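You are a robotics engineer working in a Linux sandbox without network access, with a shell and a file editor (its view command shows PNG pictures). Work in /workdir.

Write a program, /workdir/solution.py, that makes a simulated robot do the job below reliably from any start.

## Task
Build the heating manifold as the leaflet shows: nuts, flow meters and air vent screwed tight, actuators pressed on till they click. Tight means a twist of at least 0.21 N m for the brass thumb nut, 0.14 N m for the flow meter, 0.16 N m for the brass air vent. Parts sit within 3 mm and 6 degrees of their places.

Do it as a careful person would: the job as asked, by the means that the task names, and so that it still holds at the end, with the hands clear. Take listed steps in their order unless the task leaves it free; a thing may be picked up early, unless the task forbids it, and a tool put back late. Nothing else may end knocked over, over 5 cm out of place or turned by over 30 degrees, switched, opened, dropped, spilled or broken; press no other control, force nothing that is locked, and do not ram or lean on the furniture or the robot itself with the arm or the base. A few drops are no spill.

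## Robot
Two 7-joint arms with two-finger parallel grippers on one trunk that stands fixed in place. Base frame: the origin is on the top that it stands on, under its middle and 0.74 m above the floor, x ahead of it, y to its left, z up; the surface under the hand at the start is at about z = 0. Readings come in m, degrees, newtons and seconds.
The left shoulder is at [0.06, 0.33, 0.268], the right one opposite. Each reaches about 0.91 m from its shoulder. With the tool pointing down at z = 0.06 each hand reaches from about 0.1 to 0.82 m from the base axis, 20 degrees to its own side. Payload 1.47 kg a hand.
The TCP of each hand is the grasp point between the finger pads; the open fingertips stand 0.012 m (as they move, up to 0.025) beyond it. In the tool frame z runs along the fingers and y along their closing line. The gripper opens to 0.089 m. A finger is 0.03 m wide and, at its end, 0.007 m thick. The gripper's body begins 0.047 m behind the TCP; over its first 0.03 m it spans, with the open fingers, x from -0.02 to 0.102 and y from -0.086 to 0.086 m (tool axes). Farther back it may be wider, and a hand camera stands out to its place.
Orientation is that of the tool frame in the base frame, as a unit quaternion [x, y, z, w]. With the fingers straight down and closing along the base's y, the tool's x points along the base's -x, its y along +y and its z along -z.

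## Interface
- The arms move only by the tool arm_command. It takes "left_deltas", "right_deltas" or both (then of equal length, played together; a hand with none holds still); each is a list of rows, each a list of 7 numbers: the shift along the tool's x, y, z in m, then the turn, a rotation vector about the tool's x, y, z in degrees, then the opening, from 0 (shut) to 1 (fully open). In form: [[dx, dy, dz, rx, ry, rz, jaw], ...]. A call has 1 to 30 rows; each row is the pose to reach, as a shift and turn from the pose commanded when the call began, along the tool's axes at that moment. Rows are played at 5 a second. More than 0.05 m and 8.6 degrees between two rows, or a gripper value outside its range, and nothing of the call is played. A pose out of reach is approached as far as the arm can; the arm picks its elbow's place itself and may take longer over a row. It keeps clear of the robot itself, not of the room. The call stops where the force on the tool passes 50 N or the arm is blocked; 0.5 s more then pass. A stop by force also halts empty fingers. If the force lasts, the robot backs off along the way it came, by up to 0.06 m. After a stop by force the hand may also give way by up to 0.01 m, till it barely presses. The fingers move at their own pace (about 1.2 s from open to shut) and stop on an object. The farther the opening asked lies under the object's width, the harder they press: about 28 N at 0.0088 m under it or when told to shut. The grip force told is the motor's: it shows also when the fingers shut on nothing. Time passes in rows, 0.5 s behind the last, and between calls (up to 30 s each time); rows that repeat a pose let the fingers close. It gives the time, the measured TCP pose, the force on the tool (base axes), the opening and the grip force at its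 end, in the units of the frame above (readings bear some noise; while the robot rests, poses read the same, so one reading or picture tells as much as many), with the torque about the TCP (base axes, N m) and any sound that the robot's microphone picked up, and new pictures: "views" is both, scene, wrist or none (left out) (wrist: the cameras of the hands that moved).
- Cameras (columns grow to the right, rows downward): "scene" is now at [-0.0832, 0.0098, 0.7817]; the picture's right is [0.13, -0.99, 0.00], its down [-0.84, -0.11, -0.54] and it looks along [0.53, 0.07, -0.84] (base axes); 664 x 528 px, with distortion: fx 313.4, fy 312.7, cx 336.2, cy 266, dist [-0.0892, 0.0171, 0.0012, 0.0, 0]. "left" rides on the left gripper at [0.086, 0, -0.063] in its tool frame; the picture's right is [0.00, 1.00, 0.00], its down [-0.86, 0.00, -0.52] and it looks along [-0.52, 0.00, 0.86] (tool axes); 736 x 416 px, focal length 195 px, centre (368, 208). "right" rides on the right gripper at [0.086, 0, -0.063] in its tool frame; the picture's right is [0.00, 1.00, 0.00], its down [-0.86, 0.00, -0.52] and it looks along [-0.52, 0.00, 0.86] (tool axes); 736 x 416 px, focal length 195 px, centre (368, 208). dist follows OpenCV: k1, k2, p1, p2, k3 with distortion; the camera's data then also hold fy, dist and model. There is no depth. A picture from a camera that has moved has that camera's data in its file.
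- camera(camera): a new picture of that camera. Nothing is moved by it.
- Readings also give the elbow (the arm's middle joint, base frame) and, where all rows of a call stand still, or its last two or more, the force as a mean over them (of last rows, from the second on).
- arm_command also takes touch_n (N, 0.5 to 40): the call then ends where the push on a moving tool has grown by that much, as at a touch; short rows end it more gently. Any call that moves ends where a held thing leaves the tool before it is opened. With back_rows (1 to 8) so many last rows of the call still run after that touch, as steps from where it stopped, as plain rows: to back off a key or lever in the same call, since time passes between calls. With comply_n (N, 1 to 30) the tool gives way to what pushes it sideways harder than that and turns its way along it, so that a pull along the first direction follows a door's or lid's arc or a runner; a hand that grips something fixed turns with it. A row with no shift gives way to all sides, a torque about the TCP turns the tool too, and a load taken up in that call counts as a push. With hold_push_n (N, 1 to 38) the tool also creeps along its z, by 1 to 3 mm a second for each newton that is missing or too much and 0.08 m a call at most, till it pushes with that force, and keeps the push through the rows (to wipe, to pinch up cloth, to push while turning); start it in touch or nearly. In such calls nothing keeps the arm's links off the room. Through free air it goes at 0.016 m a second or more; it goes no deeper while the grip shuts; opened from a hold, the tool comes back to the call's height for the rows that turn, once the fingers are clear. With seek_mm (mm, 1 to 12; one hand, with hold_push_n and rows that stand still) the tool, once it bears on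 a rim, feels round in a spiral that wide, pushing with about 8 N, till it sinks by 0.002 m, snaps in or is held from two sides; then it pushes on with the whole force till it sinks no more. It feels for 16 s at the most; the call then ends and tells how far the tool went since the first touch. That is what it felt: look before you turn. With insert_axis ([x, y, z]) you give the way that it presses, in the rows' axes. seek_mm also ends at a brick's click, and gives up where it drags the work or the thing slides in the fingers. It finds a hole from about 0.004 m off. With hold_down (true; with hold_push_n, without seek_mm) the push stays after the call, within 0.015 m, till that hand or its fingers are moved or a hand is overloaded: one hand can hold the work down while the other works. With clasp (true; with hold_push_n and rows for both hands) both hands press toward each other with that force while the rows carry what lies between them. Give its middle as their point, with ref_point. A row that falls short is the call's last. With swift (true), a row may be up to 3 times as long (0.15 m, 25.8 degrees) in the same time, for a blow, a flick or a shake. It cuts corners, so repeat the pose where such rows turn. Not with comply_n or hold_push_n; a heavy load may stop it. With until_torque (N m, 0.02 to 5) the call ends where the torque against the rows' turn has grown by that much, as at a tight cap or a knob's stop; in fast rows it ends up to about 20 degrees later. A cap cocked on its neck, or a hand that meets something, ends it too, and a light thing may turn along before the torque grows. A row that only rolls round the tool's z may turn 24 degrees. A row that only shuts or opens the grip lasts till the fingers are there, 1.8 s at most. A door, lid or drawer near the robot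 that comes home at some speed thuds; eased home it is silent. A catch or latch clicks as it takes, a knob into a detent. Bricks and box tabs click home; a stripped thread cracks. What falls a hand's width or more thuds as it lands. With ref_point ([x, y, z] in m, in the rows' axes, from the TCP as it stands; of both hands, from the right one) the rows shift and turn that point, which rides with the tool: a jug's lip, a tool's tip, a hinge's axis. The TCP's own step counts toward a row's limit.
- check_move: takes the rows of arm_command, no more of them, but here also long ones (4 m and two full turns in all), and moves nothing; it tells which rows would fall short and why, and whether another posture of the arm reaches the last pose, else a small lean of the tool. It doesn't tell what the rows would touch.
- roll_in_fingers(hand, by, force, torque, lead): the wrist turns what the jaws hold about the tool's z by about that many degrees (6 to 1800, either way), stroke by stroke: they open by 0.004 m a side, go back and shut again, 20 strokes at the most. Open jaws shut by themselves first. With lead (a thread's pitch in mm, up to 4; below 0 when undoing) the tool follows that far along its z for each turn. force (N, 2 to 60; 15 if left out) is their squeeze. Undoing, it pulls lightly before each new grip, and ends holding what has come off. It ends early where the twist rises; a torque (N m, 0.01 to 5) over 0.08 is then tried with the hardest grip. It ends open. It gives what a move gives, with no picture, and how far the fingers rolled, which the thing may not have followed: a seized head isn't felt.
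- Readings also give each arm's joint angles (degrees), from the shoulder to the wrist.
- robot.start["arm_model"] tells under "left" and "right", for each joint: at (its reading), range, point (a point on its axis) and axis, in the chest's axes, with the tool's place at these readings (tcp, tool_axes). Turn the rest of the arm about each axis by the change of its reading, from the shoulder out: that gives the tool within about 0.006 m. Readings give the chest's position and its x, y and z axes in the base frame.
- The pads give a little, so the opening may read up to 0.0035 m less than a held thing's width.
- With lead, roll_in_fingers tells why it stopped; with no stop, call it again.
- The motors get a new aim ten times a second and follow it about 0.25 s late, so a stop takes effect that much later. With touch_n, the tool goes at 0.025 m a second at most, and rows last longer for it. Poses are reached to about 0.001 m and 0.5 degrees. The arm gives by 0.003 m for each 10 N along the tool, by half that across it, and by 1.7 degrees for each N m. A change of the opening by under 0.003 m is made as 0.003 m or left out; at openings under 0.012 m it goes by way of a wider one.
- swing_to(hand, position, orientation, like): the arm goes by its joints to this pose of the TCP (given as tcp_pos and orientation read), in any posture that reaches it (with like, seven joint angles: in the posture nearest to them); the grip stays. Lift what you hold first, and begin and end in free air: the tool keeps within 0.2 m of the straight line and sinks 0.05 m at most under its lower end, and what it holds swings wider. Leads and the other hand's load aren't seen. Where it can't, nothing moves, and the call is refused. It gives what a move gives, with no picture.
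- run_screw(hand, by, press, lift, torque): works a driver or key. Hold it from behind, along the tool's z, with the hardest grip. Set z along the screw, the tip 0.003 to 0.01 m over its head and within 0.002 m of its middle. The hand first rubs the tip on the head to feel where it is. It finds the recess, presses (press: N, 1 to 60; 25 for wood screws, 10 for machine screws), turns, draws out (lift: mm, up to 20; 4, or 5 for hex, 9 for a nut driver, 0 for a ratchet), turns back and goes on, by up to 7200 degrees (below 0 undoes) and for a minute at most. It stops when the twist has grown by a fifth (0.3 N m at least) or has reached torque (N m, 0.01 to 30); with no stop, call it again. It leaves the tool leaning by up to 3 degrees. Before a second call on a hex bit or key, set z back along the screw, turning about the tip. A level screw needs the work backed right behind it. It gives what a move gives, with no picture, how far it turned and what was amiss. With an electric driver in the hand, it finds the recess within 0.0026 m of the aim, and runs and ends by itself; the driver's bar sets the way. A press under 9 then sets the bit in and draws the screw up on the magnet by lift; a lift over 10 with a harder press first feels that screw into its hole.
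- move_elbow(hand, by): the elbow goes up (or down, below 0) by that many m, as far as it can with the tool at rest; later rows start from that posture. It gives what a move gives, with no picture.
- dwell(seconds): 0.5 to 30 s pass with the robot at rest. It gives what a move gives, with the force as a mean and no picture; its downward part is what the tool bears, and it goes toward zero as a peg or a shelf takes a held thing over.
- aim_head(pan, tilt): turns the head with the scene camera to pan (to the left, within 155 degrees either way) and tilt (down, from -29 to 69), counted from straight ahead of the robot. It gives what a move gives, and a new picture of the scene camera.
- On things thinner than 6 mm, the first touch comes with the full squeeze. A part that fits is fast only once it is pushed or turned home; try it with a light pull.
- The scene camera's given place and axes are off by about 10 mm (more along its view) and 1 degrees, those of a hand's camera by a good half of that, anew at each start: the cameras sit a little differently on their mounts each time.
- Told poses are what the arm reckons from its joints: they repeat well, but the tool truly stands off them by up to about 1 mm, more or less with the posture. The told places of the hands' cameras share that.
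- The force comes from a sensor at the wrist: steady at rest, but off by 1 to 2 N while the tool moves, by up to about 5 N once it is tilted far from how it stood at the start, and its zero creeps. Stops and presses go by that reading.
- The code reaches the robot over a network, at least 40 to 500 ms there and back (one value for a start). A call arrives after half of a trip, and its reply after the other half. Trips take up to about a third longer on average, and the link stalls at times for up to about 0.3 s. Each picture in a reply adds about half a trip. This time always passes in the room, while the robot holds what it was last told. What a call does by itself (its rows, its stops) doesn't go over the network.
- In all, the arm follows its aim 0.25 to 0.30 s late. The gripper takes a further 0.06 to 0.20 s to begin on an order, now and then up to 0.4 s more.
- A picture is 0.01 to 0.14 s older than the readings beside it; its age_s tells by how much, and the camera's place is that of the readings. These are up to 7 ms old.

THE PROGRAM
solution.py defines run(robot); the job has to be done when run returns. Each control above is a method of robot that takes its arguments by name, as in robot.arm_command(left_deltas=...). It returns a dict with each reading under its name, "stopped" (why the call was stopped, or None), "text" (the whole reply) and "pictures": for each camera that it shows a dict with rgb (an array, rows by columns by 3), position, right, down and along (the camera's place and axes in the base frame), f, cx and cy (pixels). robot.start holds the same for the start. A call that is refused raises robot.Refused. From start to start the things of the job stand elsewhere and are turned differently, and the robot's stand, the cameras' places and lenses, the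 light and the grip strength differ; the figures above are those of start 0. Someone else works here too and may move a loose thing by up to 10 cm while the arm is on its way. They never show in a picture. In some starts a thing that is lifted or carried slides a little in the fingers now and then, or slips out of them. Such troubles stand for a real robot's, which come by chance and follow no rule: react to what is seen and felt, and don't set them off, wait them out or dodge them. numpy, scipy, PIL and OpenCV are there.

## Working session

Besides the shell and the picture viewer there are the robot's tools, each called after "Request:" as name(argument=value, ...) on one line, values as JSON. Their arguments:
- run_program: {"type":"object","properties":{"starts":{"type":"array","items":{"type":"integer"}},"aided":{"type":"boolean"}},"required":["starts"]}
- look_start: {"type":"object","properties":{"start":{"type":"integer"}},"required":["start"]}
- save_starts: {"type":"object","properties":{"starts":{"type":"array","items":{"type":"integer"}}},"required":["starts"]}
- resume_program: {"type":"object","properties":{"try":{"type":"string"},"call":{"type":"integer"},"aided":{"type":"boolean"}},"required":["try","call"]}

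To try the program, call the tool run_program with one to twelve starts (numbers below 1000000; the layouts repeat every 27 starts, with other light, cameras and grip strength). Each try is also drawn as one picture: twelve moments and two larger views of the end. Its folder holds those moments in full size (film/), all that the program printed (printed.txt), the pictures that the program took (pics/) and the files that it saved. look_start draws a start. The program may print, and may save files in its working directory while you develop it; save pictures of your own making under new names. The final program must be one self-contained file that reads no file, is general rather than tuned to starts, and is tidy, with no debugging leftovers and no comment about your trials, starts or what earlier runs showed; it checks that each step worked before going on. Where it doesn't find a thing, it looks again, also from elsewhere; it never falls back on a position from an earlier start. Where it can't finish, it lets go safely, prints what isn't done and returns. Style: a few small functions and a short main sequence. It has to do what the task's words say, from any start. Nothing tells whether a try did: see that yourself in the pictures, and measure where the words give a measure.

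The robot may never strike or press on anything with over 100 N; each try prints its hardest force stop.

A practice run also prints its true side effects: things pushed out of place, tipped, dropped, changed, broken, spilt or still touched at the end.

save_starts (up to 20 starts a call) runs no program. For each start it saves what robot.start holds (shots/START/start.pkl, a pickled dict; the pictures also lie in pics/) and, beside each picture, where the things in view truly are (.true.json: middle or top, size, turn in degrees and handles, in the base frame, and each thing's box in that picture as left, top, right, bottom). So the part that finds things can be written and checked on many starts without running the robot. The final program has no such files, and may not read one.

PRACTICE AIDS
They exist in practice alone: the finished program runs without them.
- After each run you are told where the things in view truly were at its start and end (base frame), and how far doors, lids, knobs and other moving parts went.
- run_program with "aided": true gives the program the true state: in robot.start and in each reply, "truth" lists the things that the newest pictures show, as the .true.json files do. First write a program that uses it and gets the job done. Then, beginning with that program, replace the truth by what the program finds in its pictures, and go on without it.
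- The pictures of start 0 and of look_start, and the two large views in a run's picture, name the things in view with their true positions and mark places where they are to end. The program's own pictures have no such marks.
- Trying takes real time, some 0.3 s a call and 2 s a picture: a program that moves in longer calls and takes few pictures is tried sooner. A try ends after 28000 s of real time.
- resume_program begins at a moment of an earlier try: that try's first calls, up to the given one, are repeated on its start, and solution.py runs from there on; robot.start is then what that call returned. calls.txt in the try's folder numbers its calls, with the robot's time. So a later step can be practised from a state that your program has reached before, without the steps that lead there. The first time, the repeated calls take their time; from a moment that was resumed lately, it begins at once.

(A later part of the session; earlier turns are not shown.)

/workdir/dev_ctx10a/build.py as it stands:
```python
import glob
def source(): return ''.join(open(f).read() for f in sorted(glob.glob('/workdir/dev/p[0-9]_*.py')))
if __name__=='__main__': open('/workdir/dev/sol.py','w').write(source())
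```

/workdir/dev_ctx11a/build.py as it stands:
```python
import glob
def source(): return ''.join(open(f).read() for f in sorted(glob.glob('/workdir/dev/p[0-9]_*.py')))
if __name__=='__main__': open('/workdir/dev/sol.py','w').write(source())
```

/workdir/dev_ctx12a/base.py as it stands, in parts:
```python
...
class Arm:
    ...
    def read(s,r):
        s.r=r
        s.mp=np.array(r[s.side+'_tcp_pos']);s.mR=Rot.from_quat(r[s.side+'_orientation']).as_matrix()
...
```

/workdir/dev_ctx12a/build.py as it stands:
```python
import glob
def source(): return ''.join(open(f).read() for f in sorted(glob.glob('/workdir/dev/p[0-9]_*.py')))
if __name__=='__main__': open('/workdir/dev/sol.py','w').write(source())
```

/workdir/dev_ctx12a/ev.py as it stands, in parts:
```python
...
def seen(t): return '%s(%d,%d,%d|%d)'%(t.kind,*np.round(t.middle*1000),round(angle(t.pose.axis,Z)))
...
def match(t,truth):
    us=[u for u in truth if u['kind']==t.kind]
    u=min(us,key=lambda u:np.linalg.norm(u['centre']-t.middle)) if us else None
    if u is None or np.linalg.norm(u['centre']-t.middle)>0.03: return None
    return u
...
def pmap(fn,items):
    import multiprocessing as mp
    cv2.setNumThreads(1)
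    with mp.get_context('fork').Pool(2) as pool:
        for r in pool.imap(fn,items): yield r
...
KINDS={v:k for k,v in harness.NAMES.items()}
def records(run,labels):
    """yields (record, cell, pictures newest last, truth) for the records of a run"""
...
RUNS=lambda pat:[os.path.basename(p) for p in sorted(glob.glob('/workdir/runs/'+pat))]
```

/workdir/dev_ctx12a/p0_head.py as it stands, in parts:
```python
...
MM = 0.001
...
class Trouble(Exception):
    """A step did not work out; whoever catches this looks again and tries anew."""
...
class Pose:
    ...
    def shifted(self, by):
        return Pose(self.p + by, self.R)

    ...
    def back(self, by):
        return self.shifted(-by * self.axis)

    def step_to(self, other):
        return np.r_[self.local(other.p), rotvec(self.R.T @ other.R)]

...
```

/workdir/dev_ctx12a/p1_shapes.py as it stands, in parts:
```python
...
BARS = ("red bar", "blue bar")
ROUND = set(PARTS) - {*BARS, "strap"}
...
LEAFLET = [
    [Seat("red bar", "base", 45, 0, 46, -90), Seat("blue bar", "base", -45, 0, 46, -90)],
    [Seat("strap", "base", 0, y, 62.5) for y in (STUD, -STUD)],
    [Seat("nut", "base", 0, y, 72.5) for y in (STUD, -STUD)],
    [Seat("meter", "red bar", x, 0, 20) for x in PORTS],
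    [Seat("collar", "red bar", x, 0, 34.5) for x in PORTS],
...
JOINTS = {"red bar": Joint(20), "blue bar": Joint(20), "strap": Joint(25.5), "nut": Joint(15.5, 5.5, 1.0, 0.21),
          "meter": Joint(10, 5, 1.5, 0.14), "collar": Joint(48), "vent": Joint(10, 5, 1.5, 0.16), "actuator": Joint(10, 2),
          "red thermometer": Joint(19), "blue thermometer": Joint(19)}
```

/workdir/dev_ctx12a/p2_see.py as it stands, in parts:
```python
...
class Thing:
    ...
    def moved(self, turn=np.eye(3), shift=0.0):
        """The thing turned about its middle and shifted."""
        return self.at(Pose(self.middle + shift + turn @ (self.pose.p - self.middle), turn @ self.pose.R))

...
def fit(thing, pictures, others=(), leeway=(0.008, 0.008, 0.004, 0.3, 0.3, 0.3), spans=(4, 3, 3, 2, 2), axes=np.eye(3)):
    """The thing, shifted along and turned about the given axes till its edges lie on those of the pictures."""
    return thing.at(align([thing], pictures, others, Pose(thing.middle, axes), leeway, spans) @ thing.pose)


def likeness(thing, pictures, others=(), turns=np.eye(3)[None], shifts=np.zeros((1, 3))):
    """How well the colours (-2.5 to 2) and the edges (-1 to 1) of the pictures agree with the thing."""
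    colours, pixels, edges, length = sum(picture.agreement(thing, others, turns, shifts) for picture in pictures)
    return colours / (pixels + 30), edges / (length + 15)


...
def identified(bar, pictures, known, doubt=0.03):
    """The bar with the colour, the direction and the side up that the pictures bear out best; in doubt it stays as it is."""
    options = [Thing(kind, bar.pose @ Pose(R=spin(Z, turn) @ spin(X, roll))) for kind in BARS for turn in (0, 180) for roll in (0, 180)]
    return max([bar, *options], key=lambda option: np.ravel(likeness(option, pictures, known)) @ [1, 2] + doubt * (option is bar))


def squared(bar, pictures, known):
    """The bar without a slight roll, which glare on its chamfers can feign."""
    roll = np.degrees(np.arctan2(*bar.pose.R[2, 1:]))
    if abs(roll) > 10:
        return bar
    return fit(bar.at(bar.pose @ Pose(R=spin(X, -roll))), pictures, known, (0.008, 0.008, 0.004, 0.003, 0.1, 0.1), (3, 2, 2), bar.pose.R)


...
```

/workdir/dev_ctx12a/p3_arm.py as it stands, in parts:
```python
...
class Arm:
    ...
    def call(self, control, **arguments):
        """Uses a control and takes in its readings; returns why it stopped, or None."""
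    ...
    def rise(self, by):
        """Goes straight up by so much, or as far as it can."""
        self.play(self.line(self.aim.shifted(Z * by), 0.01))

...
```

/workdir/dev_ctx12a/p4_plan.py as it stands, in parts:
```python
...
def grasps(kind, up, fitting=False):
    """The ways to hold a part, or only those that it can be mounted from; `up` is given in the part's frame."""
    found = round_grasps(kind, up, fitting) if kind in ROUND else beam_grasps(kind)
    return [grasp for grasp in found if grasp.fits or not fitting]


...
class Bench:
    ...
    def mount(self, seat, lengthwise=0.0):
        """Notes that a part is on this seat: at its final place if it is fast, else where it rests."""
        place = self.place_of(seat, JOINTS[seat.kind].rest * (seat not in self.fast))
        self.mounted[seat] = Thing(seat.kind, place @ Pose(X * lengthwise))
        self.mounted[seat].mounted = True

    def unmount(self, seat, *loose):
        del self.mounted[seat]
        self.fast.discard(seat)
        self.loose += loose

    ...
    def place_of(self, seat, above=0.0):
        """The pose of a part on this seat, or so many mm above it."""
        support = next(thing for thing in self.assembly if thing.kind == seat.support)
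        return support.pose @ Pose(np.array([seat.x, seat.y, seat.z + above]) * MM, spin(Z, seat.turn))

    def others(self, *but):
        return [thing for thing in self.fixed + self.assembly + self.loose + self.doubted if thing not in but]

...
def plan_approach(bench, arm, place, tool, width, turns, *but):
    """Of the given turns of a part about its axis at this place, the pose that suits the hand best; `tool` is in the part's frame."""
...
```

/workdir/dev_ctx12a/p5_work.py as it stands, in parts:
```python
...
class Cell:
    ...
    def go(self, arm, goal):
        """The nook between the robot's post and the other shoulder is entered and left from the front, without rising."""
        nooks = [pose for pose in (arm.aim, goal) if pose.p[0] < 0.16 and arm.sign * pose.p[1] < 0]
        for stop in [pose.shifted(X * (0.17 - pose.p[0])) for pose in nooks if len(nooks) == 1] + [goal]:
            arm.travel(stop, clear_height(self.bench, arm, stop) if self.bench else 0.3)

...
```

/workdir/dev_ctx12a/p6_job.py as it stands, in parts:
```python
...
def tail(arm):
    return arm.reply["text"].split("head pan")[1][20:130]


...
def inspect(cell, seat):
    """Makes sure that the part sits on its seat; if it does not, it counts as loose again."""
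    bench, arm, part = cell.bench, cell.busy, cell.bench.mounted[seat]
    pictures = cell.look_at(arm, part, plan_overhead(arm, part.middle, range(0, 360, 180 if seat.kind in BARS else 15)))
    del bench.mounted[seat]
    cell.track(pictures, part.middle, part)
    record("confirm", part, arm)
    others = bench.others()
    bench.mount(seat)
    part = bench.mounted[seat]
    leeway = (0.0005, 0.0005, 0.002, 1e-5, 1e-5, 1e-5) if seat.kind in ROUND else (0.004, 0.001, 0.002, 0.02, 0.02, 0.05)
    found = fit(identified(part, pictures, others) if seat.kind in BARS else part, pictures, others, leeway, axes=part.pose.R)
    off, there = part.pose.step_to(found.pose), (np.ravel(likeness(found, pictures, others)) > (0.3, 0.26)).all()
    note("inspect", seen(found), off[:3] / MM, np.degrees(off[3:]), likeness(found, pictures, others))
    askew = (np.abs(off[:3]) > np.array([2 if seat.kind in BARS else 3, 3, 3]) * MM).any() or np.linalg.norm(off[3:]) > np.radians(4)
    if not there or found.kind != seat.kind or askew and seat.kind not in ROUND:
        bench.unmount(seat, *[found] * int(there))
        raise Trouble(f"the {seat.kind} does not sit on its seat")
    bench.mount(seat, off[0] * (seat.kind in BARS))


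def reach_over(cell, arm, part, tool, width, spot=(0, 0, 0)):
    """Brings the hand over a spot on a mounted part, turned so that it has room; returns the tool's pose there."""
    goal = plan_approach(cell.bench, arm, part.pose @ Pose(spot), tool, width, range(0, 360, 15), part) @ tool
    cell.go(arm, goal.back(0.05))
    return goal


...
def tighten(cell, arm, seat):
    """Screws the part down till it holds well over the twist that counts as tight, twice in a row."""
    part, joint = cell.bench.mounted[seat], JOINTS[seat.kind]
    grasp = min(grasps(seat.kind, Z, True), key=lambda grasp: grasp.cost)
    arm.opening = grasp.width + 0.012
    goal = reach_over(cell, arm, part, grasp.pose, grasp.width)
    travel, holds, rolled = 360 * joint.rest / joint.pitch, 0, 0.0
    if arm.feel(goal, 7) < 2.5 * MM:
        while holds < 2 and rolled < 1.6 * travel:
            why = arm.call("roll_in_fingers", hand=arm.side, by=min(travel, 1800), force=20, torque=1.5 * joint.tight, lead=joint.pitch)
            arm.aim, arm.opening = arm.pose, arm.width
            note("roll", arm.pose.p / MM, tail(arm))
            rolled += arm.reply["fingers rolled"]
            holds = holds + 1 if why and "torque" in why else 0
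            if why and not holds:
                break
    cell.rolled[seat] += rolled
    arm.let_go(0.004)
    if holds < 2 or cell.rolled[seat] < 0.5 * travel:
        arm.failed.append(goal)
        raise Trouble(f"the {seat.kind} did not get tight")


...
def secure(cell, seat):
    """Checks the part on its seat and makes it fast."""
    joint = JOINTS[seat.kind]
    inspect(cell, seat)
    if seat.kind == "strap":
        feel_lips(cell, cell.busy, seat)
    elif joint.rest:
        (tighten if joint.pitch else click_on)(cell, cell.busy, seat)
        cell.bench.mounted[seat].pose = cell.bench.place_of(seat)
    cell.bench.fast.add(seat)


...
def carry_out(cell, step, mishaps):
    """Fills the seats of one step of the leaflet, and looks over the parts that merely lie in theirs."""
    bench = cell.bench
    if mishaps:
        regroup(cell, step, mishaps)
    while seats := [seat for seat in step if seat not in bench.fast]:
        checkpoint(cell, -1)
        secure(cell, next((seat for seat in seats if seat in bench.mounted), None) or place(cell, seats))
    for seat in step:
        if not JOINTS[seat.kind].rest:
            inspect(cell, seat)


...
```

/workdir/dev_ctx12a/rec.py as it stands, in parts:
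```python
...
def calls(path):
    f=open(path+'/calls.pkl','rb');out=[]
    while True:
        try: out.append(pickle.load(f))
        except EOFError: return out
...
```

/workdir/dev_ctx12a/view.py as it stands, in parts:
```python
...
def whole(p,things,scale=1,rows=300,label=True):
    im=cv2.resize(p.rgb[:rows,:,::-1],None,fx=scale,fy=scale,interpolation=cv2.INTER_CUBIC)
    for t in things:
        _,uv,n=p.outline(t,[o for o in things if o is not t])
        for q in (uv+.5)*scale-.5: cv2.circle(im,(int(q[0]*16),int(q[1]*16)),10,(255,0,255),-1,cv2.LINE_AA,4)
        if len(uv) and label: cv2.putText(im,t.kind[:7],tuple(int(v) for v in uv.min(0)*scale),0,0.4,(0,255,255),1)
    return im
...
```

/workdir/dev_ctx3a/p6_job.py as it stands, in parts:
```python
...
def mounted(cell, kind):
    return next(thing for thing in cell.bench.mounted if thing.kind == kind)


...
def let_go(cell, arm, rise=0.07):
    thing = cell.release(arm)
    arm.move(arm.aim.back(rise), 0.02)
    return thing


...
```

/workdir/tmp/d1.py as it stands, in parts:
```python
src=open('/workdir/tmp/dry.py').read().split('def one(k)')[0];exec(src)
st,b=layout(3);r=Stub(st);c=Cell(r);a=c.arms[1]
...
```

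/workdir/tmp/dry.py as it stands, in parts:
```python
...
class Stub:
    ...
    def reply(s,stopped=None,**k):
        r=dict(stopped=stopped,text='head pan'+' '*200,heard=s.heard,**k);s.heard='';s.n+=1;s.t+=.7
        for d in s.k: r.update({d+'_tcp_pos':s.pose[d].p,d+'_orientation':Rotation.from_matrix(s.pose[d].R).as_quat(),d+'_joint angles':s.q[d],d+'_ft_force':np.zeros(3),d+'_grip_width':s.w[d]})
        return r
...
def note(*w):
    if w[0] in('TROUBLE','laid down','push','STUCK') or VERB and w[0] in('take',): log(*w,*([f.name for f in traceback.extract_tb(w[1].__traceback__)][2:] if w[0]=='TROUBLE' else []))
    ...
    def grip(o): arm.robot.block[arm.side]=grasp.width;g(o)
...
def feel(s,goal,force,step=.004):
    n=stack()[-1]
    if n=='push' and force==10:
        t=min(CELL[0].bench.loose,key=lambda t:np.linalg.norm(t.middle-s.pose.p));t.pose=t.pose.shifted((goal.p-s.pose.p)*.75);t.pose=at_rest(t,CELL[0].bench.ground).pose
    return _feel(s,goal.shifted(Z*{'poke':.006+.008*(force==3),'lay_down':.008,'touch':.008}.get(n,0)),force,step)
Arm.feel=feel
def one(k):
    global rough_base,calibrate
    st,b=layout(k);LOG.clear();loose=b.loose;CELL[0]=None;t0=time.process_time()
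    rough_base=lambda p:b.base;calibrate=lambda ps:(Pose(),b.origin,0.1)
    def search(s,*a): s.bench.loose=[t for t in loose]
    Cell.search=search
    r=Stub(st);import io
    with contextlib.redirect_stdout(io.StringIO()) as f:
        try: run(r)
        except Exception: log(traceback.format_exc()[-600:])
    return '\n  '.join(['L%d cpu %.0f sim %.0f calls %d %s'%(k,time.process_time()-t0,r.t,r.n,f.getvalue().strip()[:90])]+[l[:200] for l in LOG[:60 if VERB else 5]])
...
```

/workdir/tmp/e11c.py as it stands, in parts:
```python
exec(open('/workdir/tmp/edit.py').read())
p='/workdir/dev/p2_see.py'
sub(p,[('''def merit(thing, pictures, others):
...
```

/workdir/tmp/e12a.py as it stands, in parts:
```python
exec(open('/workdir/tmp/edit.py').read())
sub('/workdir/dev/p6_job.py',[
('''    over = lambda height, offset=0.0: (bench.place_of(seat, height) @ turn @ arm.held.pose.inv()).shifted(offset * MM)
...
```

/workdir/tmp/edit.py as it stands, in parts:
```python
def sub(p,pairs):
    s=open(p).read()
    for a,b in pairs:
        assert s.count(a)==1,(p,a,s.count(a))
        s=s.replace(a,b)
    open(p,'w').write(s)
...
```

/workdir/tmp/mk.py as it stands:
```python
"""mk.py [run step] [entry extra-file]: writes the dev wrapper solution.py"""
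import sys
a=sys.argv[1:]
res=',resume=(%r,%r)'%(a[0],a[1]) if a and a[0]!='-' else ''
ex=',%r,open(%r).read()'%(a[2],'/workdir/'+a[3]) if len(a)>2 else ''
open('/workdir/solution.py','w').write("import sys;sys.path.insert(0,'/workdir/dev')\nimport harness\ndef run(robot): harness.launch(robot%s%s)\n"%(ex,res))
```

```bash
cd /workdir; export OMP_NUM_THREADS=1 OPENBLAS_NUM_THREADS=1; cat > tmp/len2.py <<'E'
exec(open('/workdir/dev/ev.py').read())
def one(run):
    p='/workdir/runs/'+run;cs=rec.calls(p);T=[x[2]['truth'] for x in cs if x[2].get('truth')]
    nuts=[[t['centre'][1]*1e3 for t in tr if 'nut' in t['name'] and .09<t['centre'][2]<.102 and t['tilt']<3] for tr in T]
    nuts=[np.mean(n) for n in nuts if len(n)==2 and abs(abs(n[0]-n[1])-176)<3]
    if not nuts: return None
    out=[]
    for r,c,t,pics,truth in records(run,('confirm',)):
        if t.kind not in BARS: continue
        u=match(t,truth)
        if u: out.append((t.kind,r['side'],round(u['centre'][1]*1e3),round(c.bench.base.pose.p[1]*1e3,1)))
    end={KINDS[t['name']]:round(t['centre'][1]*1e3) for t in T[-1] if 'bar' in t['name']}
    last={k:(y,b) for k,s,y,b in out}
    return run,'origin %.1f'%(c.bench.origin.p[1]*1e3),'nuts first/last',nuts[0],nuts[-1],[(k[0],last[k],end.get(k)) for k in BARS if k in last]
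for r in pmap(one,RUNS('02[78]_*')):
    if r: print(*r)
E
time python3 tmp/len2.py
```

```text
027_start189 origin 50.1 nuts first/last 50.0 50.0 [('r', (49, np.float64(50.7)), 50), ('b', (49, np.float64(50.4)), 48)]
027_start192 origin 49.6 nuts first/last 50.0 49.0 [('r', (52, np.float64(48.8)), 52), ('b', (45, np.float64(48.7)), 45)]
027_start194 origin 51.2 nuts first/last 50.0 50.0 [('r', (50, np.float64(50.2)), 50), ('b', (50, np.float64(50.0)), 50)]
027_start195 origin -49.7 nuts first/last -50.0 -50.0 [('r', (-50, np.float64(-49.9)), -50), ('b', (-52, np.float64(-49.9)), -52)]
027_start201 origin -0.8 nuts first/last 0.0 0.0 [('r', (-3, np.float64(-0.2)), -3), ('b', (0, np.float64(-1.2)), 0)]
027_start204 origin 49.7 nuts first/last 50.0 50.0 [('r', (50, np.float64(49.4)), 50), ('b', (50, np.float64(49.7)), 50)]
027_start206 origin 0.0 nuts first/last 0.0 0.0 [('r', (0, np.float64(0.4)), 0), ('b', (0, np.float64(0.7)), 0)]
027_start207 origin 99.2 nuts first/last 100.0 100.0 [('r', (100, np.float64(100.1)), 100), ('b', (103, np.float64(99.6)), 103)]
027_start210 origin 0.5 nuts first/last 0.0 0.0 [('r', (1, np.float64(0.7)), 1), ('b', (1, np.float64(0.2)), 1)]
027_start212 origin 49.3 nuts first/last 50.0 50.0 [('r', (49, np.float64(49.1)), 49), ('b', (50, np.float64(49.5)), 49)]
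027_start213 origin -0.3 nuts first/last 0.0 0.0 [('r', (1, np.float64(-0.2)), 1), ('b', (0, np.float64(0.3)), 0)]
027_start215 origin 0.1 nuts first/last 0.0 0.0 [('r', (-1, np.float64(-0.1)), -1), ('b', (-1, np.float64(0.9)), -1)]
028_start222 origin -50.8 nuts first/last -50.0 -50.0 [('r', (-50, np.float64(-50.6)), -50), ('b', (-51, np.float64(-50.5)), -50)]
028_start225 origin 100.9 nuts first/last 100.0 100.0 [('r', (100, np.float64(100.7)), 101), ('b', (100, np.float64(100.7)), 100)]
028_start228 origin 0.2 nuts first/last 0.0 0.0 [('r', (-1, np.float64(-1.1)), -1), ('b', (0, np.float64(-0.8)), -1)]
028_start231 origin 49.6 nuts first/last 50.0 50.0 [('r', (48, np.float64(48.9)), 48), ('b', (51, np.float64(48.4)), 51)]
028_start233 origin -0.3 nuts first/last 0.0 0.0 [('r', (0, np.float64(0.3)), 0), ('b', (0, np.float64(-0.1)), 0)]
028_start234 origin 99.7 nuts first/last 100.0 100.0 [('r', (98, np.float64(99.3)), 99), ('b', (100, np.float64(99.5)), 100)]
028_start237 origin -0.3 nuts first/last 0.0 0.0 [('r', (1, np.float64(-0.2)), 0), ('b', (0, np.float64(-0.4)), 0)]
028_start239 origin 50.1 nuts first/last 50.0 50.0 [('r', (50, np.float64(50.4)), 50), ('b', (50, np.float64(50.4)), 50)]
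028_start240 origin 0.1 nuts first/last 0.0 0.0 [('r', (-1, np.float64(-0.4)), -1), ('b', (-1, np.float64(-0.1)), -1)]
028_start242 origin -0.2 nuts first/last 0.0 0.0 [('r', (-1, np.float64(0.3)), 0), ('b', (0, np.float64(0.1)), 0)]
real	0m49.220s
user	1m32.184s
sys	0m1.471s
```

```bash
cd /workdir; export OMP_NUM_THREADS=1 OPENBLAS_NUM_THREADS=1; cat > tmp/len3.py <<'E'
exec(open('/workdir/dev/ev.py').read())
ims=[]
for r,c,t,pics,truth in records('027_start207',('confirm',)):
    if t.kind=='blue bar': keep=(r,c,t,pics,truth)
    if t.kind=='strap': break
r,c,t,pics,truth=keep;print(seen(t),match(t,truth)['centre'],c.bench.base.pose.p,[p.camera.p.round(3) for p in pics])
for p in pics: ims.append(view.whole(p,[t,c.bench.base],2,300,False))
cv2.imwrite('tmp/a.png',np.vstack(ims))
E
python3 tmp/len3.py
```

```text
blue bar(312,102,60|0) [0.313, 0.103, 0.061] [0.35699918 0.09958853 0.01499424] [array([0.318, 0.109, 0.225]), array([0.318, 0.008, 0.226])]
```

View /workdir/tmp/a.png

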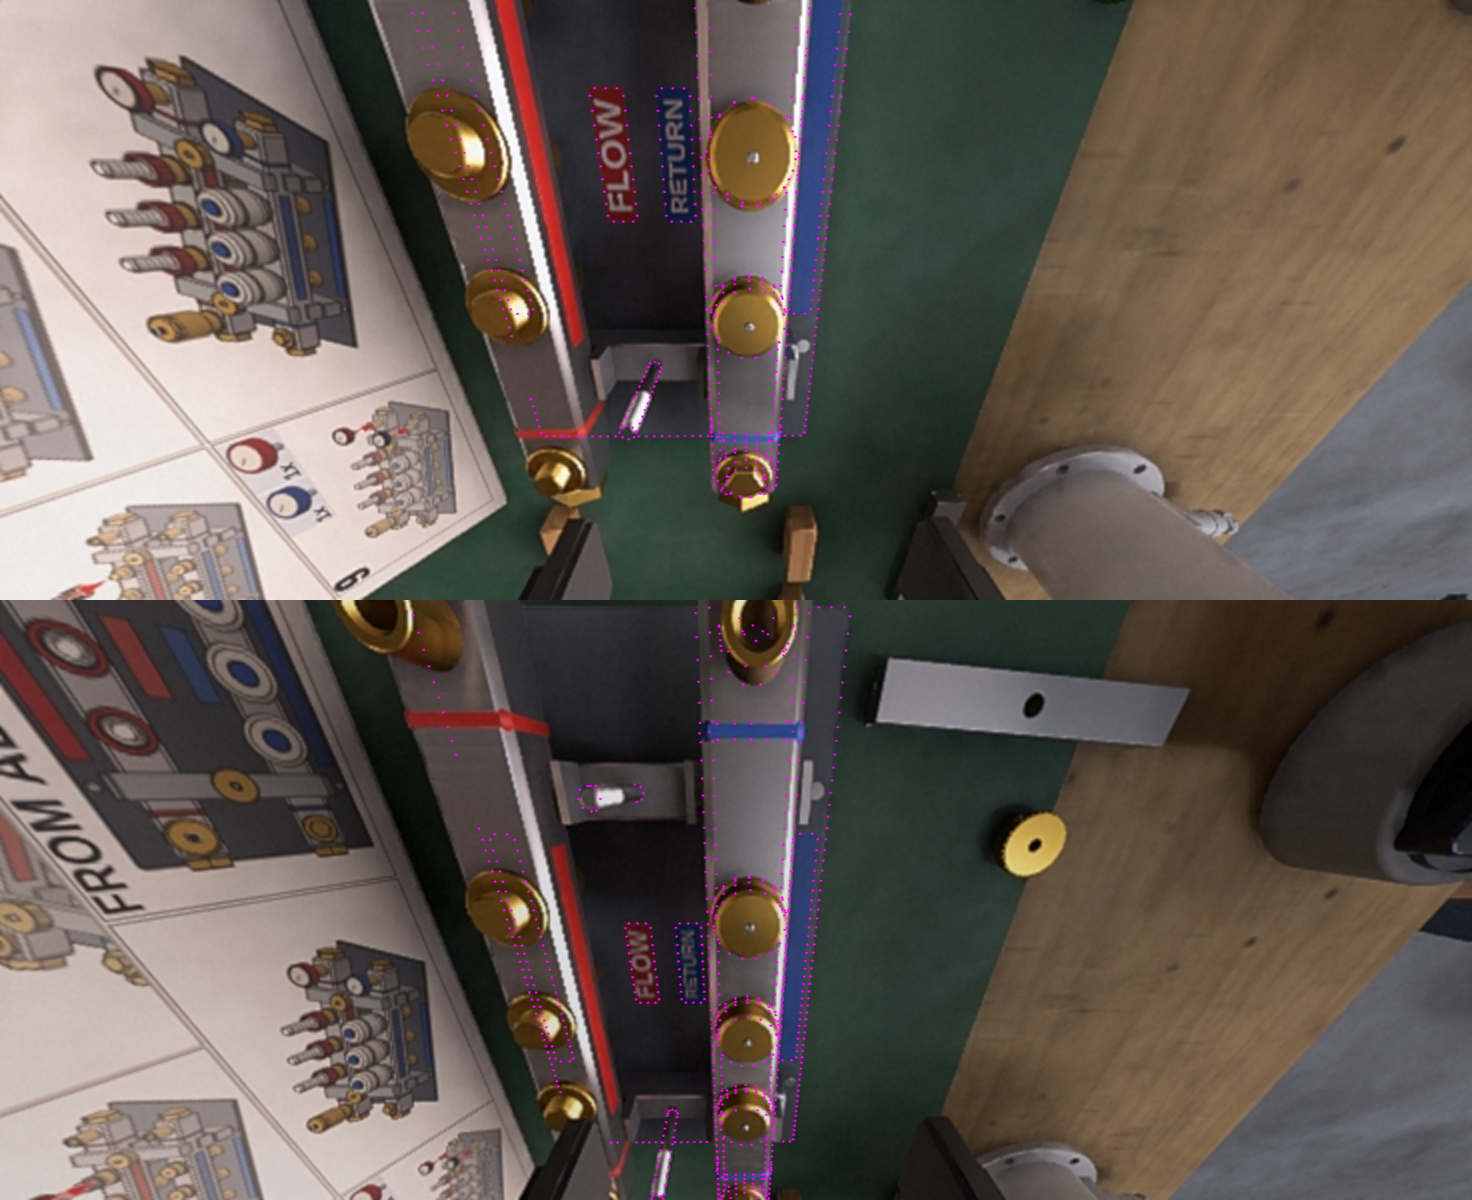

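```bash
cd /workdir; export OMP_NUM_THREADS=1 OPENBLAS_NUM_THREADS=1; cat > tmp/len4.py <<'E'
exec(open('/workdir/dev/ev.py').read())
def one(run):
    out=[]
    p='/workdir/runs/'+run;cs=rec.calls(p);T=[x[2]['truth'] for x in cs if x[2].get('truth')]
    for r,c,t,pics,truth in records(run,('confirm',)):
        if t.kind not in BARS: continue
        u=match(t,truth);b=c.bench
        if not u or abs(u['centre'][2]-.0605)>.002 or np.linalg.norm(b.base.pose.p-b.origin.p)>.0025: continue
        nominal=np.round(b.origin.p[1]/.05)*50
        seat=next(s for s in LEAFLET[0] if s.kind==t.kind);part=Thing(t.kind,b.place_of(seat));others=b.others()
        f=fit(part,pics,others,(0.004,0.001,0.002,0.02,0.02,0.05),axes=part.pose.R)
        out.append((run,r['n'],t.kind,r['side'],u['centre'][1]*1e3-nominal,-part.pose.step_to(f.pose)[0]*1e3,b.base.pose.p[1]*1e3-nominal,[np.round((q.camera.p-part.pose.p)*1e3).astype(int).tolist() for q in pics],[np.round(q.camera.R[:2,2],1).tolist() for q in pics]))
    return out
rows=[x for r in pmap(one,RUNS('02[89]_*')) for x in r]
pickle.dump(rows,open('/workdir/tmp/len4.pkl','wb'))
a=np.array([x[4:7] for x in rows]);e=a[:,1]-a[:,0]
print(len(a),'true std %.2f'%a[:,0].std(),'err %.2f %.2f'%(e.mean(),e.std()),'base %.2f %.2f'%(a[:,2].mean(),a[:,2].std()),'corr',np.corrcoef(a.T).round(2))
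for x,k in zip(rows,e):
    if abs(k)>1.2 or abs(x[4])>1.5: print(x[0][-3:],*x[1:4],*np.round(x[4:7],1),*x[7:])
E
time python3 tmp/len4.py
```

```text
100 true std 1.27 err 0.04 0.62 base -0.17 0.72 corr [[ 1.    0.88  0.04]
 [ 0.88  1.   -0.03]
 [ 0.04 -0.03  1.  ]]
221 126 red bar right 2.0 2.5 -1.1 [[10, 4, 164], [90, -2, 163]] [[0.5, 0.0], [-0.5, 0.0]]
231 110 red bar left -2.0 -1.8 0.1 [[13, -1, 167], [86, -2, 167]] [[0.5, -0.0], [-0.5, -0.0]]
231 114 red bar left -2.0 -1.6 -1.1 [[-14, -1, 167], [87, -2, 167]] [[-0.5, 0.0], [-0.5, 0.0]]
234 81 red bar left -2.0 -1.2 -0.5 [[-9, 1, 165], [92, 1, 164]] [[-0.5, 0.0], [-0.5, 0.0]]
234 108 red bar left -2.0 -1.2 -0.7 [[-9, -1, 165], [91, -2, 164]] [[-0.5, 0.0], [-0.5, 0.0]]
244 138 red bar left -3.0 -2.1 -1.2 [[16, 0, 154], [83, -1, 155]] [[0.5, -0.0], [-0.5, 0.0]]
245 85 red bar left -3.0 -2.6 0.0 [[12, 4, 165], [89, -5, 165]] [[0.5, -0.0], [-0.5, 0.0]]
245 199 blue bar left -2.0 -1.5 0.1 [[13, 4, 165], [90, -4, 165]] [[0.5, -0.0], [-0.5, 0.0]]
245 207 blue bar left -2.0 -1.6 -0.2 [[-11, -6, 164], [90, -6, 165]] [[-0.5, 0.0], [-0.5, 0.0]]
246 178 blue bar right 4.0 0.7 0.3 [[-11, 1, 171], [90, 1, 171]] [[-0.5, 0.0], [-0.5, 0.0]]
246 213 blue bar left 4.0 0.9 -0.5 [[-23, -2, 158], [77, -2, 158]] [[-0.5, 0.0], [-0.5, 0.0]]
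247 81 blue bar left 2.0 0.7 -1.2 [[-6, 2, 173], [-94, -1, 173]] [[-0.5, 0.0], [0.5, 0.0]]
247 103 red bar left -2.0 -1.5 -1.0 [[-8, 1, 173], [-95, -2, 172]] [[-0.5, 0.0], [0.5, 0.0]]
247 107 red bar left -2.0 -1.4 -0.6 [[6, -4, 172], [-94, -3, 173]] [[0.5, -0.0], [0.5, -0.0]]
247 111 blue bar left 2.0 1.6 -0.9 [[6, -1, 173], [-94, -1, 172]] [[0.5, -0.0], [0.5, 0.0]]
248 139 red bar right 2.0 2.6 -1.1 [[-3, -3, 165], [97, -2, 165]] [[-0.5, -0.0], [-0.5, -0.0]]
250 129 blue bar right 2.0 1.1 0.5 [[-7, -1, 174], [94, -1, 173]] [[-0.5, 0.0], [-0.5, 0.0]]
250 206 red bar right 2.0 2.2 0.7 [[5, 0, 172], [-94, 0, 173]] [[0.5, -0.0], [0.5, -0.0]]
250 243 blue bar left 2.0 0.8 -0.2 [[25, -2, 151], [-76, -2, 151]] [[0.5, -0.0], [0.5, -0.0]]
273 202 red bar left -2.0 -1.8 -0.3 [[-15, -4, 164], [-87, 2, 165]] [[-0.5, 0.0], [0.5, -0.0]]
273 206 red bar left -2.0 -2.1 -0.5 [[13, 1, 165], [-87, 1, 165]] [[0.5, -0.0], [0.5, -0.0]]
300 124 blue bar right -2.0 -1.2 0.2 [[18, -3, 163], [-82, -3, 162]] [[0.5, -0.0], [0.5, -0.0]]
real	0m39.447s
user	1m13.864s
sys	0m0.699s
```

```bash
cd /workdir; export OMP_NUM_THREADS=1 OPENBLAS_NUM_THREADS=1; grep -n "inspect\|TROUBLE\|INJECT" runs/029_start246/notes.txt | cut -c1-150; cat > tmp/len5.py <<'E'
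exec(open('/workdir/dev/ev.py').read())
ims=[]
for r,c,t,pics,truth in records('029_start246',('confirm',)):
    if r['n']==213:
        b=c.bench;print(seen(t),[(u['name'],u['centre']) for u in truth if 'bar' in u['name']][:2],b.base.pose.p)
        seat=LEAFLET[0][1];part=Thing(t.kind,b.place_of(seat));sh=np.arange(-8,8.1,1)*MM
        col,ed=likeness(part,pics,b.others(),np.eye(3)[None],sh[:,None]*Y);print(np.round(col,2),np.round(ed,2))
        for p in pics: ims.append(view.whole(p,[part,*b.assembly],2,260,False))
cv2.imwrite('tmp/a.png',np.vstack(ims))
cs=rec.calls('/workdir/runs/029_start246');T=[x[2]['truth'] for x in cs if x[2].get('truth')][-1];print([(u['name'],u['centre']) for u in T if 'bar' in u['name'] or 'strap' in u['name']])
E
python3 tmp/len5.py
```

```text
13:[114 302s] INJECT blue bar [309.9,13.7,187.1]
14:[116 304s] TROUBLE the blue bar slipped
27:[178 451s] inspect blue bar(313,51,60|1){1.4,3.2,1.0|-1} [-0.73,0.39,-0.54] [-0.5,-0.26,0.17] [1.29,0.4]
35:[205 509s] inspect red bar(402,50,60|1){0.6,0.4,0.9|-1} [0.04,0.08,-0.44] [-0.6,0.07,0.12] [1.56,0.48]
37:[209 514s] inspect red bar(402,49,60|0){0.9,0.6,0.5|0} [0.06,0.02,0.0] [0.03,0.12,0.17] [1.51,0.51]
39:[213 519s] inspect blue bar(313,50,60|1){1.4,3.6,0.5|-1} [-0.9,0.2,-0.04] [-0.55,-0.48,-0.19] [1.3,0.35]
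43:[226 543s] INJECT strap [338.0,136.1,160.3]
44:[228 546s] TROUBLE the strap slipped
48:[246 577s] TROUBLE the strap cannot be got at
50:[250 612s] TROUBLE the strap cannot be got at
52:[254 623s] TROUBLE the strap cannot be got at
67:[345 847s] INJECT strap [342.8,139.4,143.0]
68:[347 849s] TROUBLE the strap slipped
78:[388 946s] inspect strap(358,137,80|0){1.2,0.9,5.0|180} [0.34,-1.49,-0.03] [0.24,-0.1,0.05] [1.95,0.54]
80:[391 955s] TROUBLE the strap lies on its back
91:[435 1037s] inspect strap(358,139,80|0){0.9,-0.1,-0.0|0} [0.63,0.36,0.04] [-0.06,-0.39,-0.07] [1.99,0.57]
103:[472 1104s] inspect strap(358,-38,80|0){1.1,-0.1,0.2|0} [0.47,-0.19,-0.16] [0.06,-0.17,-0.35] [1.99,0.63]
106:[479 1119s] inspect strap(358,138,80|0){-0.2,0.6,0.2|0} [0.59,-0.18,-0.17] [0.04,-0.09,-0.04] [1.99,0.63]
108:[483 1125s] inspect strap(358,-38,80|0){0.7,-0.1,0.3|0} [0.51,-0.78,-0.32] [0.13,-0.28,-0.27] [1.98,0.64]
blue bar(312,50,60|0) [('red flow bar', [0.403, 0.05, 0.061]), ('blue return bar', [0.314, 0.054, 0.061])] [0.35736263 0.0494957  0.01499881]
[0.61 0.59 0.73 0.81 0.91 1.03 1.12 1.18 1.21 1.35 1.54 1.63 1.67 1.59
 1.33 1.16 1.13] [0.22 0.23 0.24 0.24 0.26 0.27 0.28 0.3  0.33 0.35 0.37 0.39 0.4  0.38
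 0.35 0.34 0.31]
[('red flow bar', [0.403, 0.05, 0.061]), ('blue return bar', [0.314, 0.053, 0.061]), ('clamp strap', [0.358, 0.139, 0.08]), ('clamp strap', [0.359, -0.038, 0.08])]
```

View /workdir/tmp/a.png

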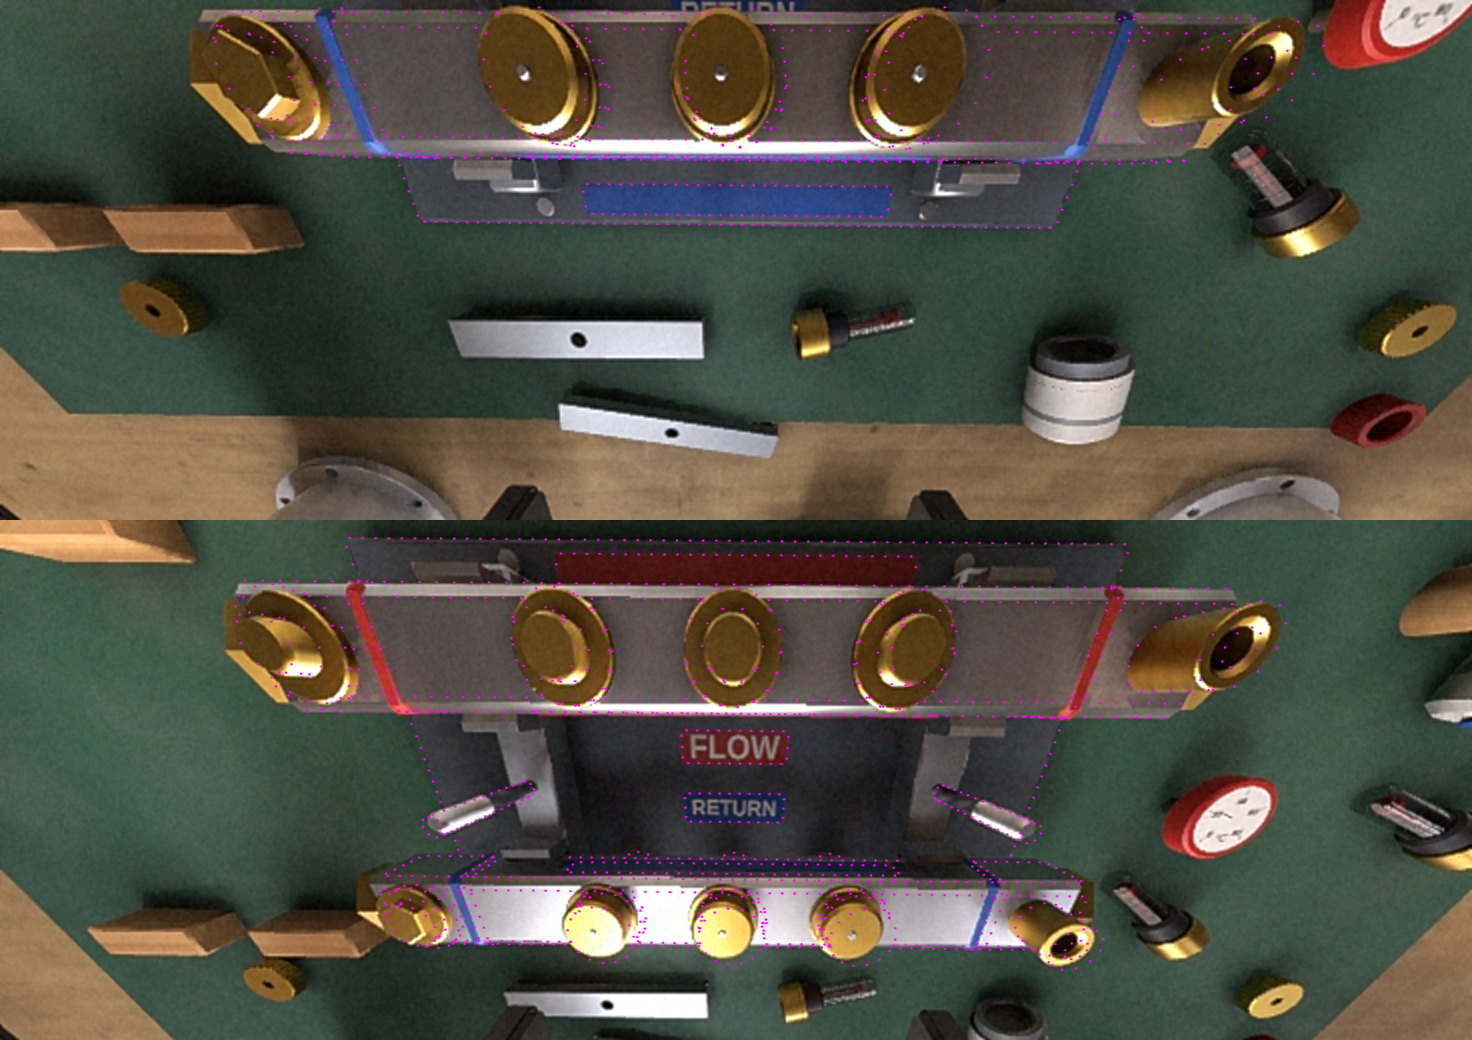

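```bash
cd /workdir; export OMP_NUM_THREADS=1 OPENBLAS_NUM_THREADS=1; cat > tmp/len6.py <<'E'
exec(open('/workdir/dev/ev.py').read())
def one(run):
    out=[]
    for r,c,t,pics,truth in records(run,('confirm',)):
        if t.kind not in BARS: continue
        u=match(t,truth);b=c.bench
        if not u or abs(u['centre'][2]-.0605)>.002 or np.linalg.norm(b.base.pose.p-b.origin.p)>.0025: continue
        nominal=np.round(b.origin.p[1]/.05)*50
        seat=next(s for s in LEAFLET[0] if s.kind==t.kind);part=Thing(t.kind,b.place_of(seat));others=b.others()
        sh=np.arange(-20,20.1,.5)[:,None]*MM*part.pose.R[:,0]
        col,ed=likeness(part,pics,others,np.eye(3)[None],sh);g=part.moved(shift=sh[np.argmax(col+2*ed)])
        lw=(0.004,0.001,0.002,0.02,0.02,0.05)
        es=[fit(part,pics,others,lw,axes=part.pose.R),g,fit(g,pics,others,lw,axes=part.pose.R),fit(g,pics,others,lw,(3,2,2),axes=part.pose.R)]
        out.append((run,r['n'],t.kind,u['centre'][1]*1e3-nominal,*[-part.pose.step_to(f.pose)[0]*1e3 for f in es]))
    return out
rows=[x for r in pmap(one,RUNS('02[89]_*')) for x in r]
a=np.array([x[3:] for x in rows]);e=a[:,1:]-a[:,:1]
print(len(a),'mean',e.mean(0).round(2),'std',e.std(0).round(2),'max',np.abs(e).max(0).round(1))
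for x,k in zip(rows,e):
    if np.abs(k).max()>1.1: print(x[0][-3:],*x[1:3],*np.round(x[3:],1))
E
time python3 tmp/len6.py
```

```text
100 mean [0.04 0.08 0.11 0.1 ] std [0.62 0.42 0.36 0.37] max [3.3 1.  1.1 1.1]
246 178 blue bar 4.0 0.7 3.5 3.6 3.6
246 213 blue bar 4.0 0.9 4.0 3.6 3.8
247 81 blue bar 2.0 0.7 1.0 1.5 1.1
250 243 blue bar 2.0 0.8 2.0 1.6 1.8
real	0m54.091s
user	1m42.272s
sys	0m0.660s
```

```bash
cd /workdir; export OMP_NUM_THREADS=1 OPENBLAS_NUM_THREADS=1; cat > tmp/e12b.py <<'E'
exec(open('/workdir/tmp/edit.py').read())
sub('/workdir/dev/p2_see.py',[
('''def squared(bar,''','''def sighted(part, pictures, known):
    """A mounted part as the pictures show it. A bar may lie some way along its slots, or the wrong way round."""
    axes = part.pose.R
    if part.kind in BARS:
        shifts = np.arange(-15, 15.1, 0.5)[:, None] * MM * axes[:, 0]
        colours, edges = likeness(part, pictures, known, shifts=shifts)
        part = identified(part.moved(shift=shifts[np.argmax(colours + 2 * edges)]), pictures, known)
    leeway = (0.0005, 0.0005, 0.002, 1e-5, 1e-5, 1e-5) if part.kind in ROUND else (0.004, 0.001, 0.002, 0.02, 0.02, 0.05)
    return fit(part, pictures, known, leeway, axes=axes)


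def squared(bar,''')])
sub('/workdir/dev/p6_job.py',[
('''    """Makes sure that the part sits on its seat; if it does not, it counts as loose again."""
''','''    """Makes sure that the part sits on its seat, else it counts as loose again; returns how far a bar lies along its slots."""
'''),
('''    leeway = (0.0005, 0.0005, 0.002, 1e-5, 1e-5, 1e-5) if seat.kind in ROUND else (0.004, 0.001, 0.002, 0.02, 0.02, 0.05)
    found = fit(identified(part, pictures, others) if seat.kind in BARS else part, pictures, others, leeway, axes=part.pose.R)
''','''    found = sighted(part, pictures, others)
'''),
('np.array([2 if seat.kind in BARS else 3, 3, 3])','np.array([12 if seat.kind in BARS else 3, 3, 3])'),
('''    bench.mount(seat, off[0] * (seat.kind in BARS))
''','''    lengthwise = off[0] * (seat.kind in BARS)
    bench.mount(seat, lengthwise)
    return lengthwise
'''),
('''    goal = plan_approach(cell.bench, arm, part.pose @ Pose(spot), tool, width, range(0, 360, 15), part) @ tool
    cell.go(arm, goal.back(0.05))
    return goal
''','''    turns = range(0, 360, 180 if part.kind in BARS else 15)
    goal = plan_approach(cell.bench, arm, part.pose @ Pose(spot), tool, width, turns, part) @ tool
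    cell.go(arm, goal.back(0.05))
    return goal


def straddle(cell, arm, part):
    """Feels down on both sides of a mounted part with the fingers just open; returns the tool's pose there."""
    grasp = min(grasps(part.kind, Z, True), key=lambda grasp: grasp.cost)
    arm.opening = grasp.width + 0.012
    goal = reach_over(cell, arm, part, grasp.pose, grasp.width)
    if arm.feel(goal, 7) > 2.5 * MM:
        arm.failed.append(goal)
        arm.rise(0.05)
        raise Trouble(f"the fingers did not get round the {part.kind}")
    return goal


def slide_along(cell, arm, bar, by):
    """Grips a bar where it lies and slides it along its slots by so much."""
    straddle(cell, arm, bar)
    arm.grip(arm.width - 0.023)
    along = bar.pose.R[:, 0]
    end = arm.pose.p @ along + by
    for _ in range(3):
        if abs(rest := end - arm.pose.p @ along) > 0.5 * MM:
            arm.feel(arm.aim.shifted(rest * along), 15, 0.002)
            note("slid", rest / MM, (end - arm.pose.p @ along) / MM, arm.force)
    arm.let_go(0.010)


def review(cell, seat):
    """Inspects a part, and slides a bar till it lies in the middle of its slots."""
    for tolerance in (1.3 * MM, 1.3 * MM, 1.8 * MM, 2.2 * MM):
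        if abs(lengthwise := inspect(cell, seat)) < tolerance:
            return
        slide_along(cell, cell.busy, cell.bench.mounted[seat], -lengthwise)
    cell.bench.unmount(seat, cell.bench.mounted[seat].moved())
    raise Trouble(f"the {seat.kind} does not come to the middle of its slots")
'''),
('''    grasp = min(grasps(seat.kind, Z, True), key=lambda grasp: grasp.cost)
    arm.opening = grasp.width + 0.012
    goal = reach_over(cell, arm, part, grasp.pose, grasp.width)
    travel, holds, rolled = 360 * joint.rest / joint.pitch, 0, 0.0
    if arm.feel(goal, 7) < 2.5 * MM:
        while holds < 2 and rolled < 1.6 * travel:
            why = arm.call("roll_in_fingers", hand=arm.side, by=min(travel, 1800), force=20, torque=1.5 * joint.tight, lead=joint.pitch)
            arm.aim, arm.opening = arm.pose, arm.width
            note("roll", arm.pose.p / MM, tail(arm))
            rolled += arm.reply["fingers rolled"]
            holds = holds + 1 if why and "torque" in why else 0
            if why and not holds:
                break
''','''    goal = straddle(cell, arm, part)
    travel, holds, rolled = 360 * joint.rest / joint.pitch, 0, 0.0
    while holds < 2 and rolled < 1.6 * travel:
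        why = arm.call("roll_in_fingers", hand=arm.side, by=min(travel, 1800), force=20, torque=1.5 * joint.tight, lead=joint.pitch)
        arm.aim, arm.opening = arm.pose, arm.width
        note("roll", arm.pose.p / MM, tail(arm))
        rolled += arm.reply["fingers rolled"]
        holds = holds + 1 if why and "torque" in why else 0
        if why and not holds:
            break
'''),
('''    joint = JOINTS[seat.kind]
    inspect(cell, seat)
''','''    joint = JOINTS[seat.kind]
    review(cell, seat)
'''),
('''        if not JOINTS[seat.kind].rest:
            inspect(cell, seat)
''','''        if not JOINTS[seat.kind].rest:
            review(cell, seat)
'''),
])
E
python3 tmp/e12b.py; sed -n 80,100p tmp/dry.py; cat > tmp/dry2.py <<'E'
import sys,re
src=open('/workdir/tmp/dry.py').read()
src=src.replace("def one(k):","""_count=[0]
def sighted(part,*a):
    _count[0]+=part.kind in BARS
    return part.moved(shift=part.pose.R[:,0]*.003*(part.kind in BARS and _count[0]%2))
def one(k):""",1)
exec(src)
E
time python3 tmp/dry2.py 12 17 2>&1 | cut -c1-220 | tail -20
```

```text
    Cell.search=search
    r=Stub(st);import io
    with contextlib.redirect_stdout(io.StringIO()) as f:
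        try: run(r)
        except Exception: log(traceback.format_exc()[-600:])
    return '\n  '.join(['L%d cpu %.0f sim %.0f calls %d %s'%(k,time.process_time()-t0,r.t,r.n,f.getvalue().strip()[:90])]+[l[:200] for l in LOG[:60 if VERB else 5]])
for r in pmap(one,[int(a) for a in sys.argv[1:] if a!='-v'] or range(27)): print(r,flush=True)
L12 cpu 196 sim 2289 calls 1043 Trying again, as the meter did not slide onto its seat.
Trying again, as the meter did not
  laid down actuator(362,-240,30|90)
  HIT blue bar base ['arm_command', 'stack'] left -4.1 [363.   0.  72.] base(408,0,57|0)
  HIT hand blue bar ['arm_command', 'stack'] left -6.0 [363.  -1.  76.] blue bar(363,-3,61|0)
  HIT red bar base ['arm_command', 'stack'] left -4.1 [453.   0.  72.] base(408,0,57|0)
  HIT hand red bar ['arm_command', 'stack'] left -6.0 [453.  -1.  76.] red bar(453,-3,61|0)
L17 cpu 120 sim 2120 calls 987 Trying again, as the meter did not slide onto its seat.
Trying again, as the meter did not
  HIT blue bar base ['arm_command', 'stack'] left -4.1 [363.  -0. 103.] base(408,0,57|0)
  HIT hand blue bar ['arm_command', 'stack'] left -6.0 [363.  -2.  76.] blue bar(363,-3,61|0)
  HIT red bar base ['arm_command', 'stack'] left -4.1 [453.   0.  72.] base(408,0,57|0)
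  HIT hand red bar ['arm_command', 'stack'] left -6.0 [453.  -1.  76.] red bar(453,-3,61|0)
  HIT hand blue bar ['arm_command', 'stack'] left -6.0 [363.  -2.  76.] blue bar(363,-3,61|0)
real	3m20.642s
user	5m17.189s
sys	0m0.337s
```

```bash
cd /workdir; export OMP_NUM_THREADS=1 OPENBLAS_NUM_THREADS=1; rm tmp/dry2.py; python3 - <<'E'
p='/workdir/tmp/dry.py';src=open(p).read()
src=src.replace("def one(k):","""_count=[0]
def sighted(part,*a):
    _count[0]+=part.kind in BARS
    return part.moved(shift=part.pose.R[:,0]*.003*(part.kind in BARS and _count[0] in(1,3)))
def one(k):
    _count[0]=0""",1)
open(p,'w').write(src)
E
time python3 tmp/dry.py 12 17 2>&1 | cut -c1-220 | tail -20
```

```text
L12 cpu 98 sim 1980 calls 629 The manifold is built.
  laid down actuator(362,-240,30|90)
  HIT hand blue bar ['slide_along', 'feel'] left -6.0 [363.  -1.  76.] blue bar(363,-3,61|0)
  HIT hand red bar ['slide_along', 'feel'] left -6.0 [453.  -1.  76.] red bar(453,-3,61|0)
  laid down nut(243,-59,17|10)
  laid down meter(243,-59,20|97)
L17 cpu 74 sim 1829 calls 566 The manifold is built.
  HIT hand blue bar ['slide_along', 'feel'] left -6.0 [363.  -2.  76.] blue bar(363,-3,61|0)
  HIT hand red bar ['slide_along', 'feel'] left -6.0 [453.  -1.  76.] red bar(453,-3,61|0)
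  laid down nut(404,-240,17|8)
  laid down collar(243,-100,19|13)
real	1m40.297s
user	2m53.352s
sys	0m0.281s
```

```bash
cd /workdir; python3 tmp/mk.py; cp -r dev dev_ctx12b; cat solution.py
```

```text
import sys;sys.path.insert(0,'/workdir/dev')
import harness
def run(robot): harness.launch(robot)
```

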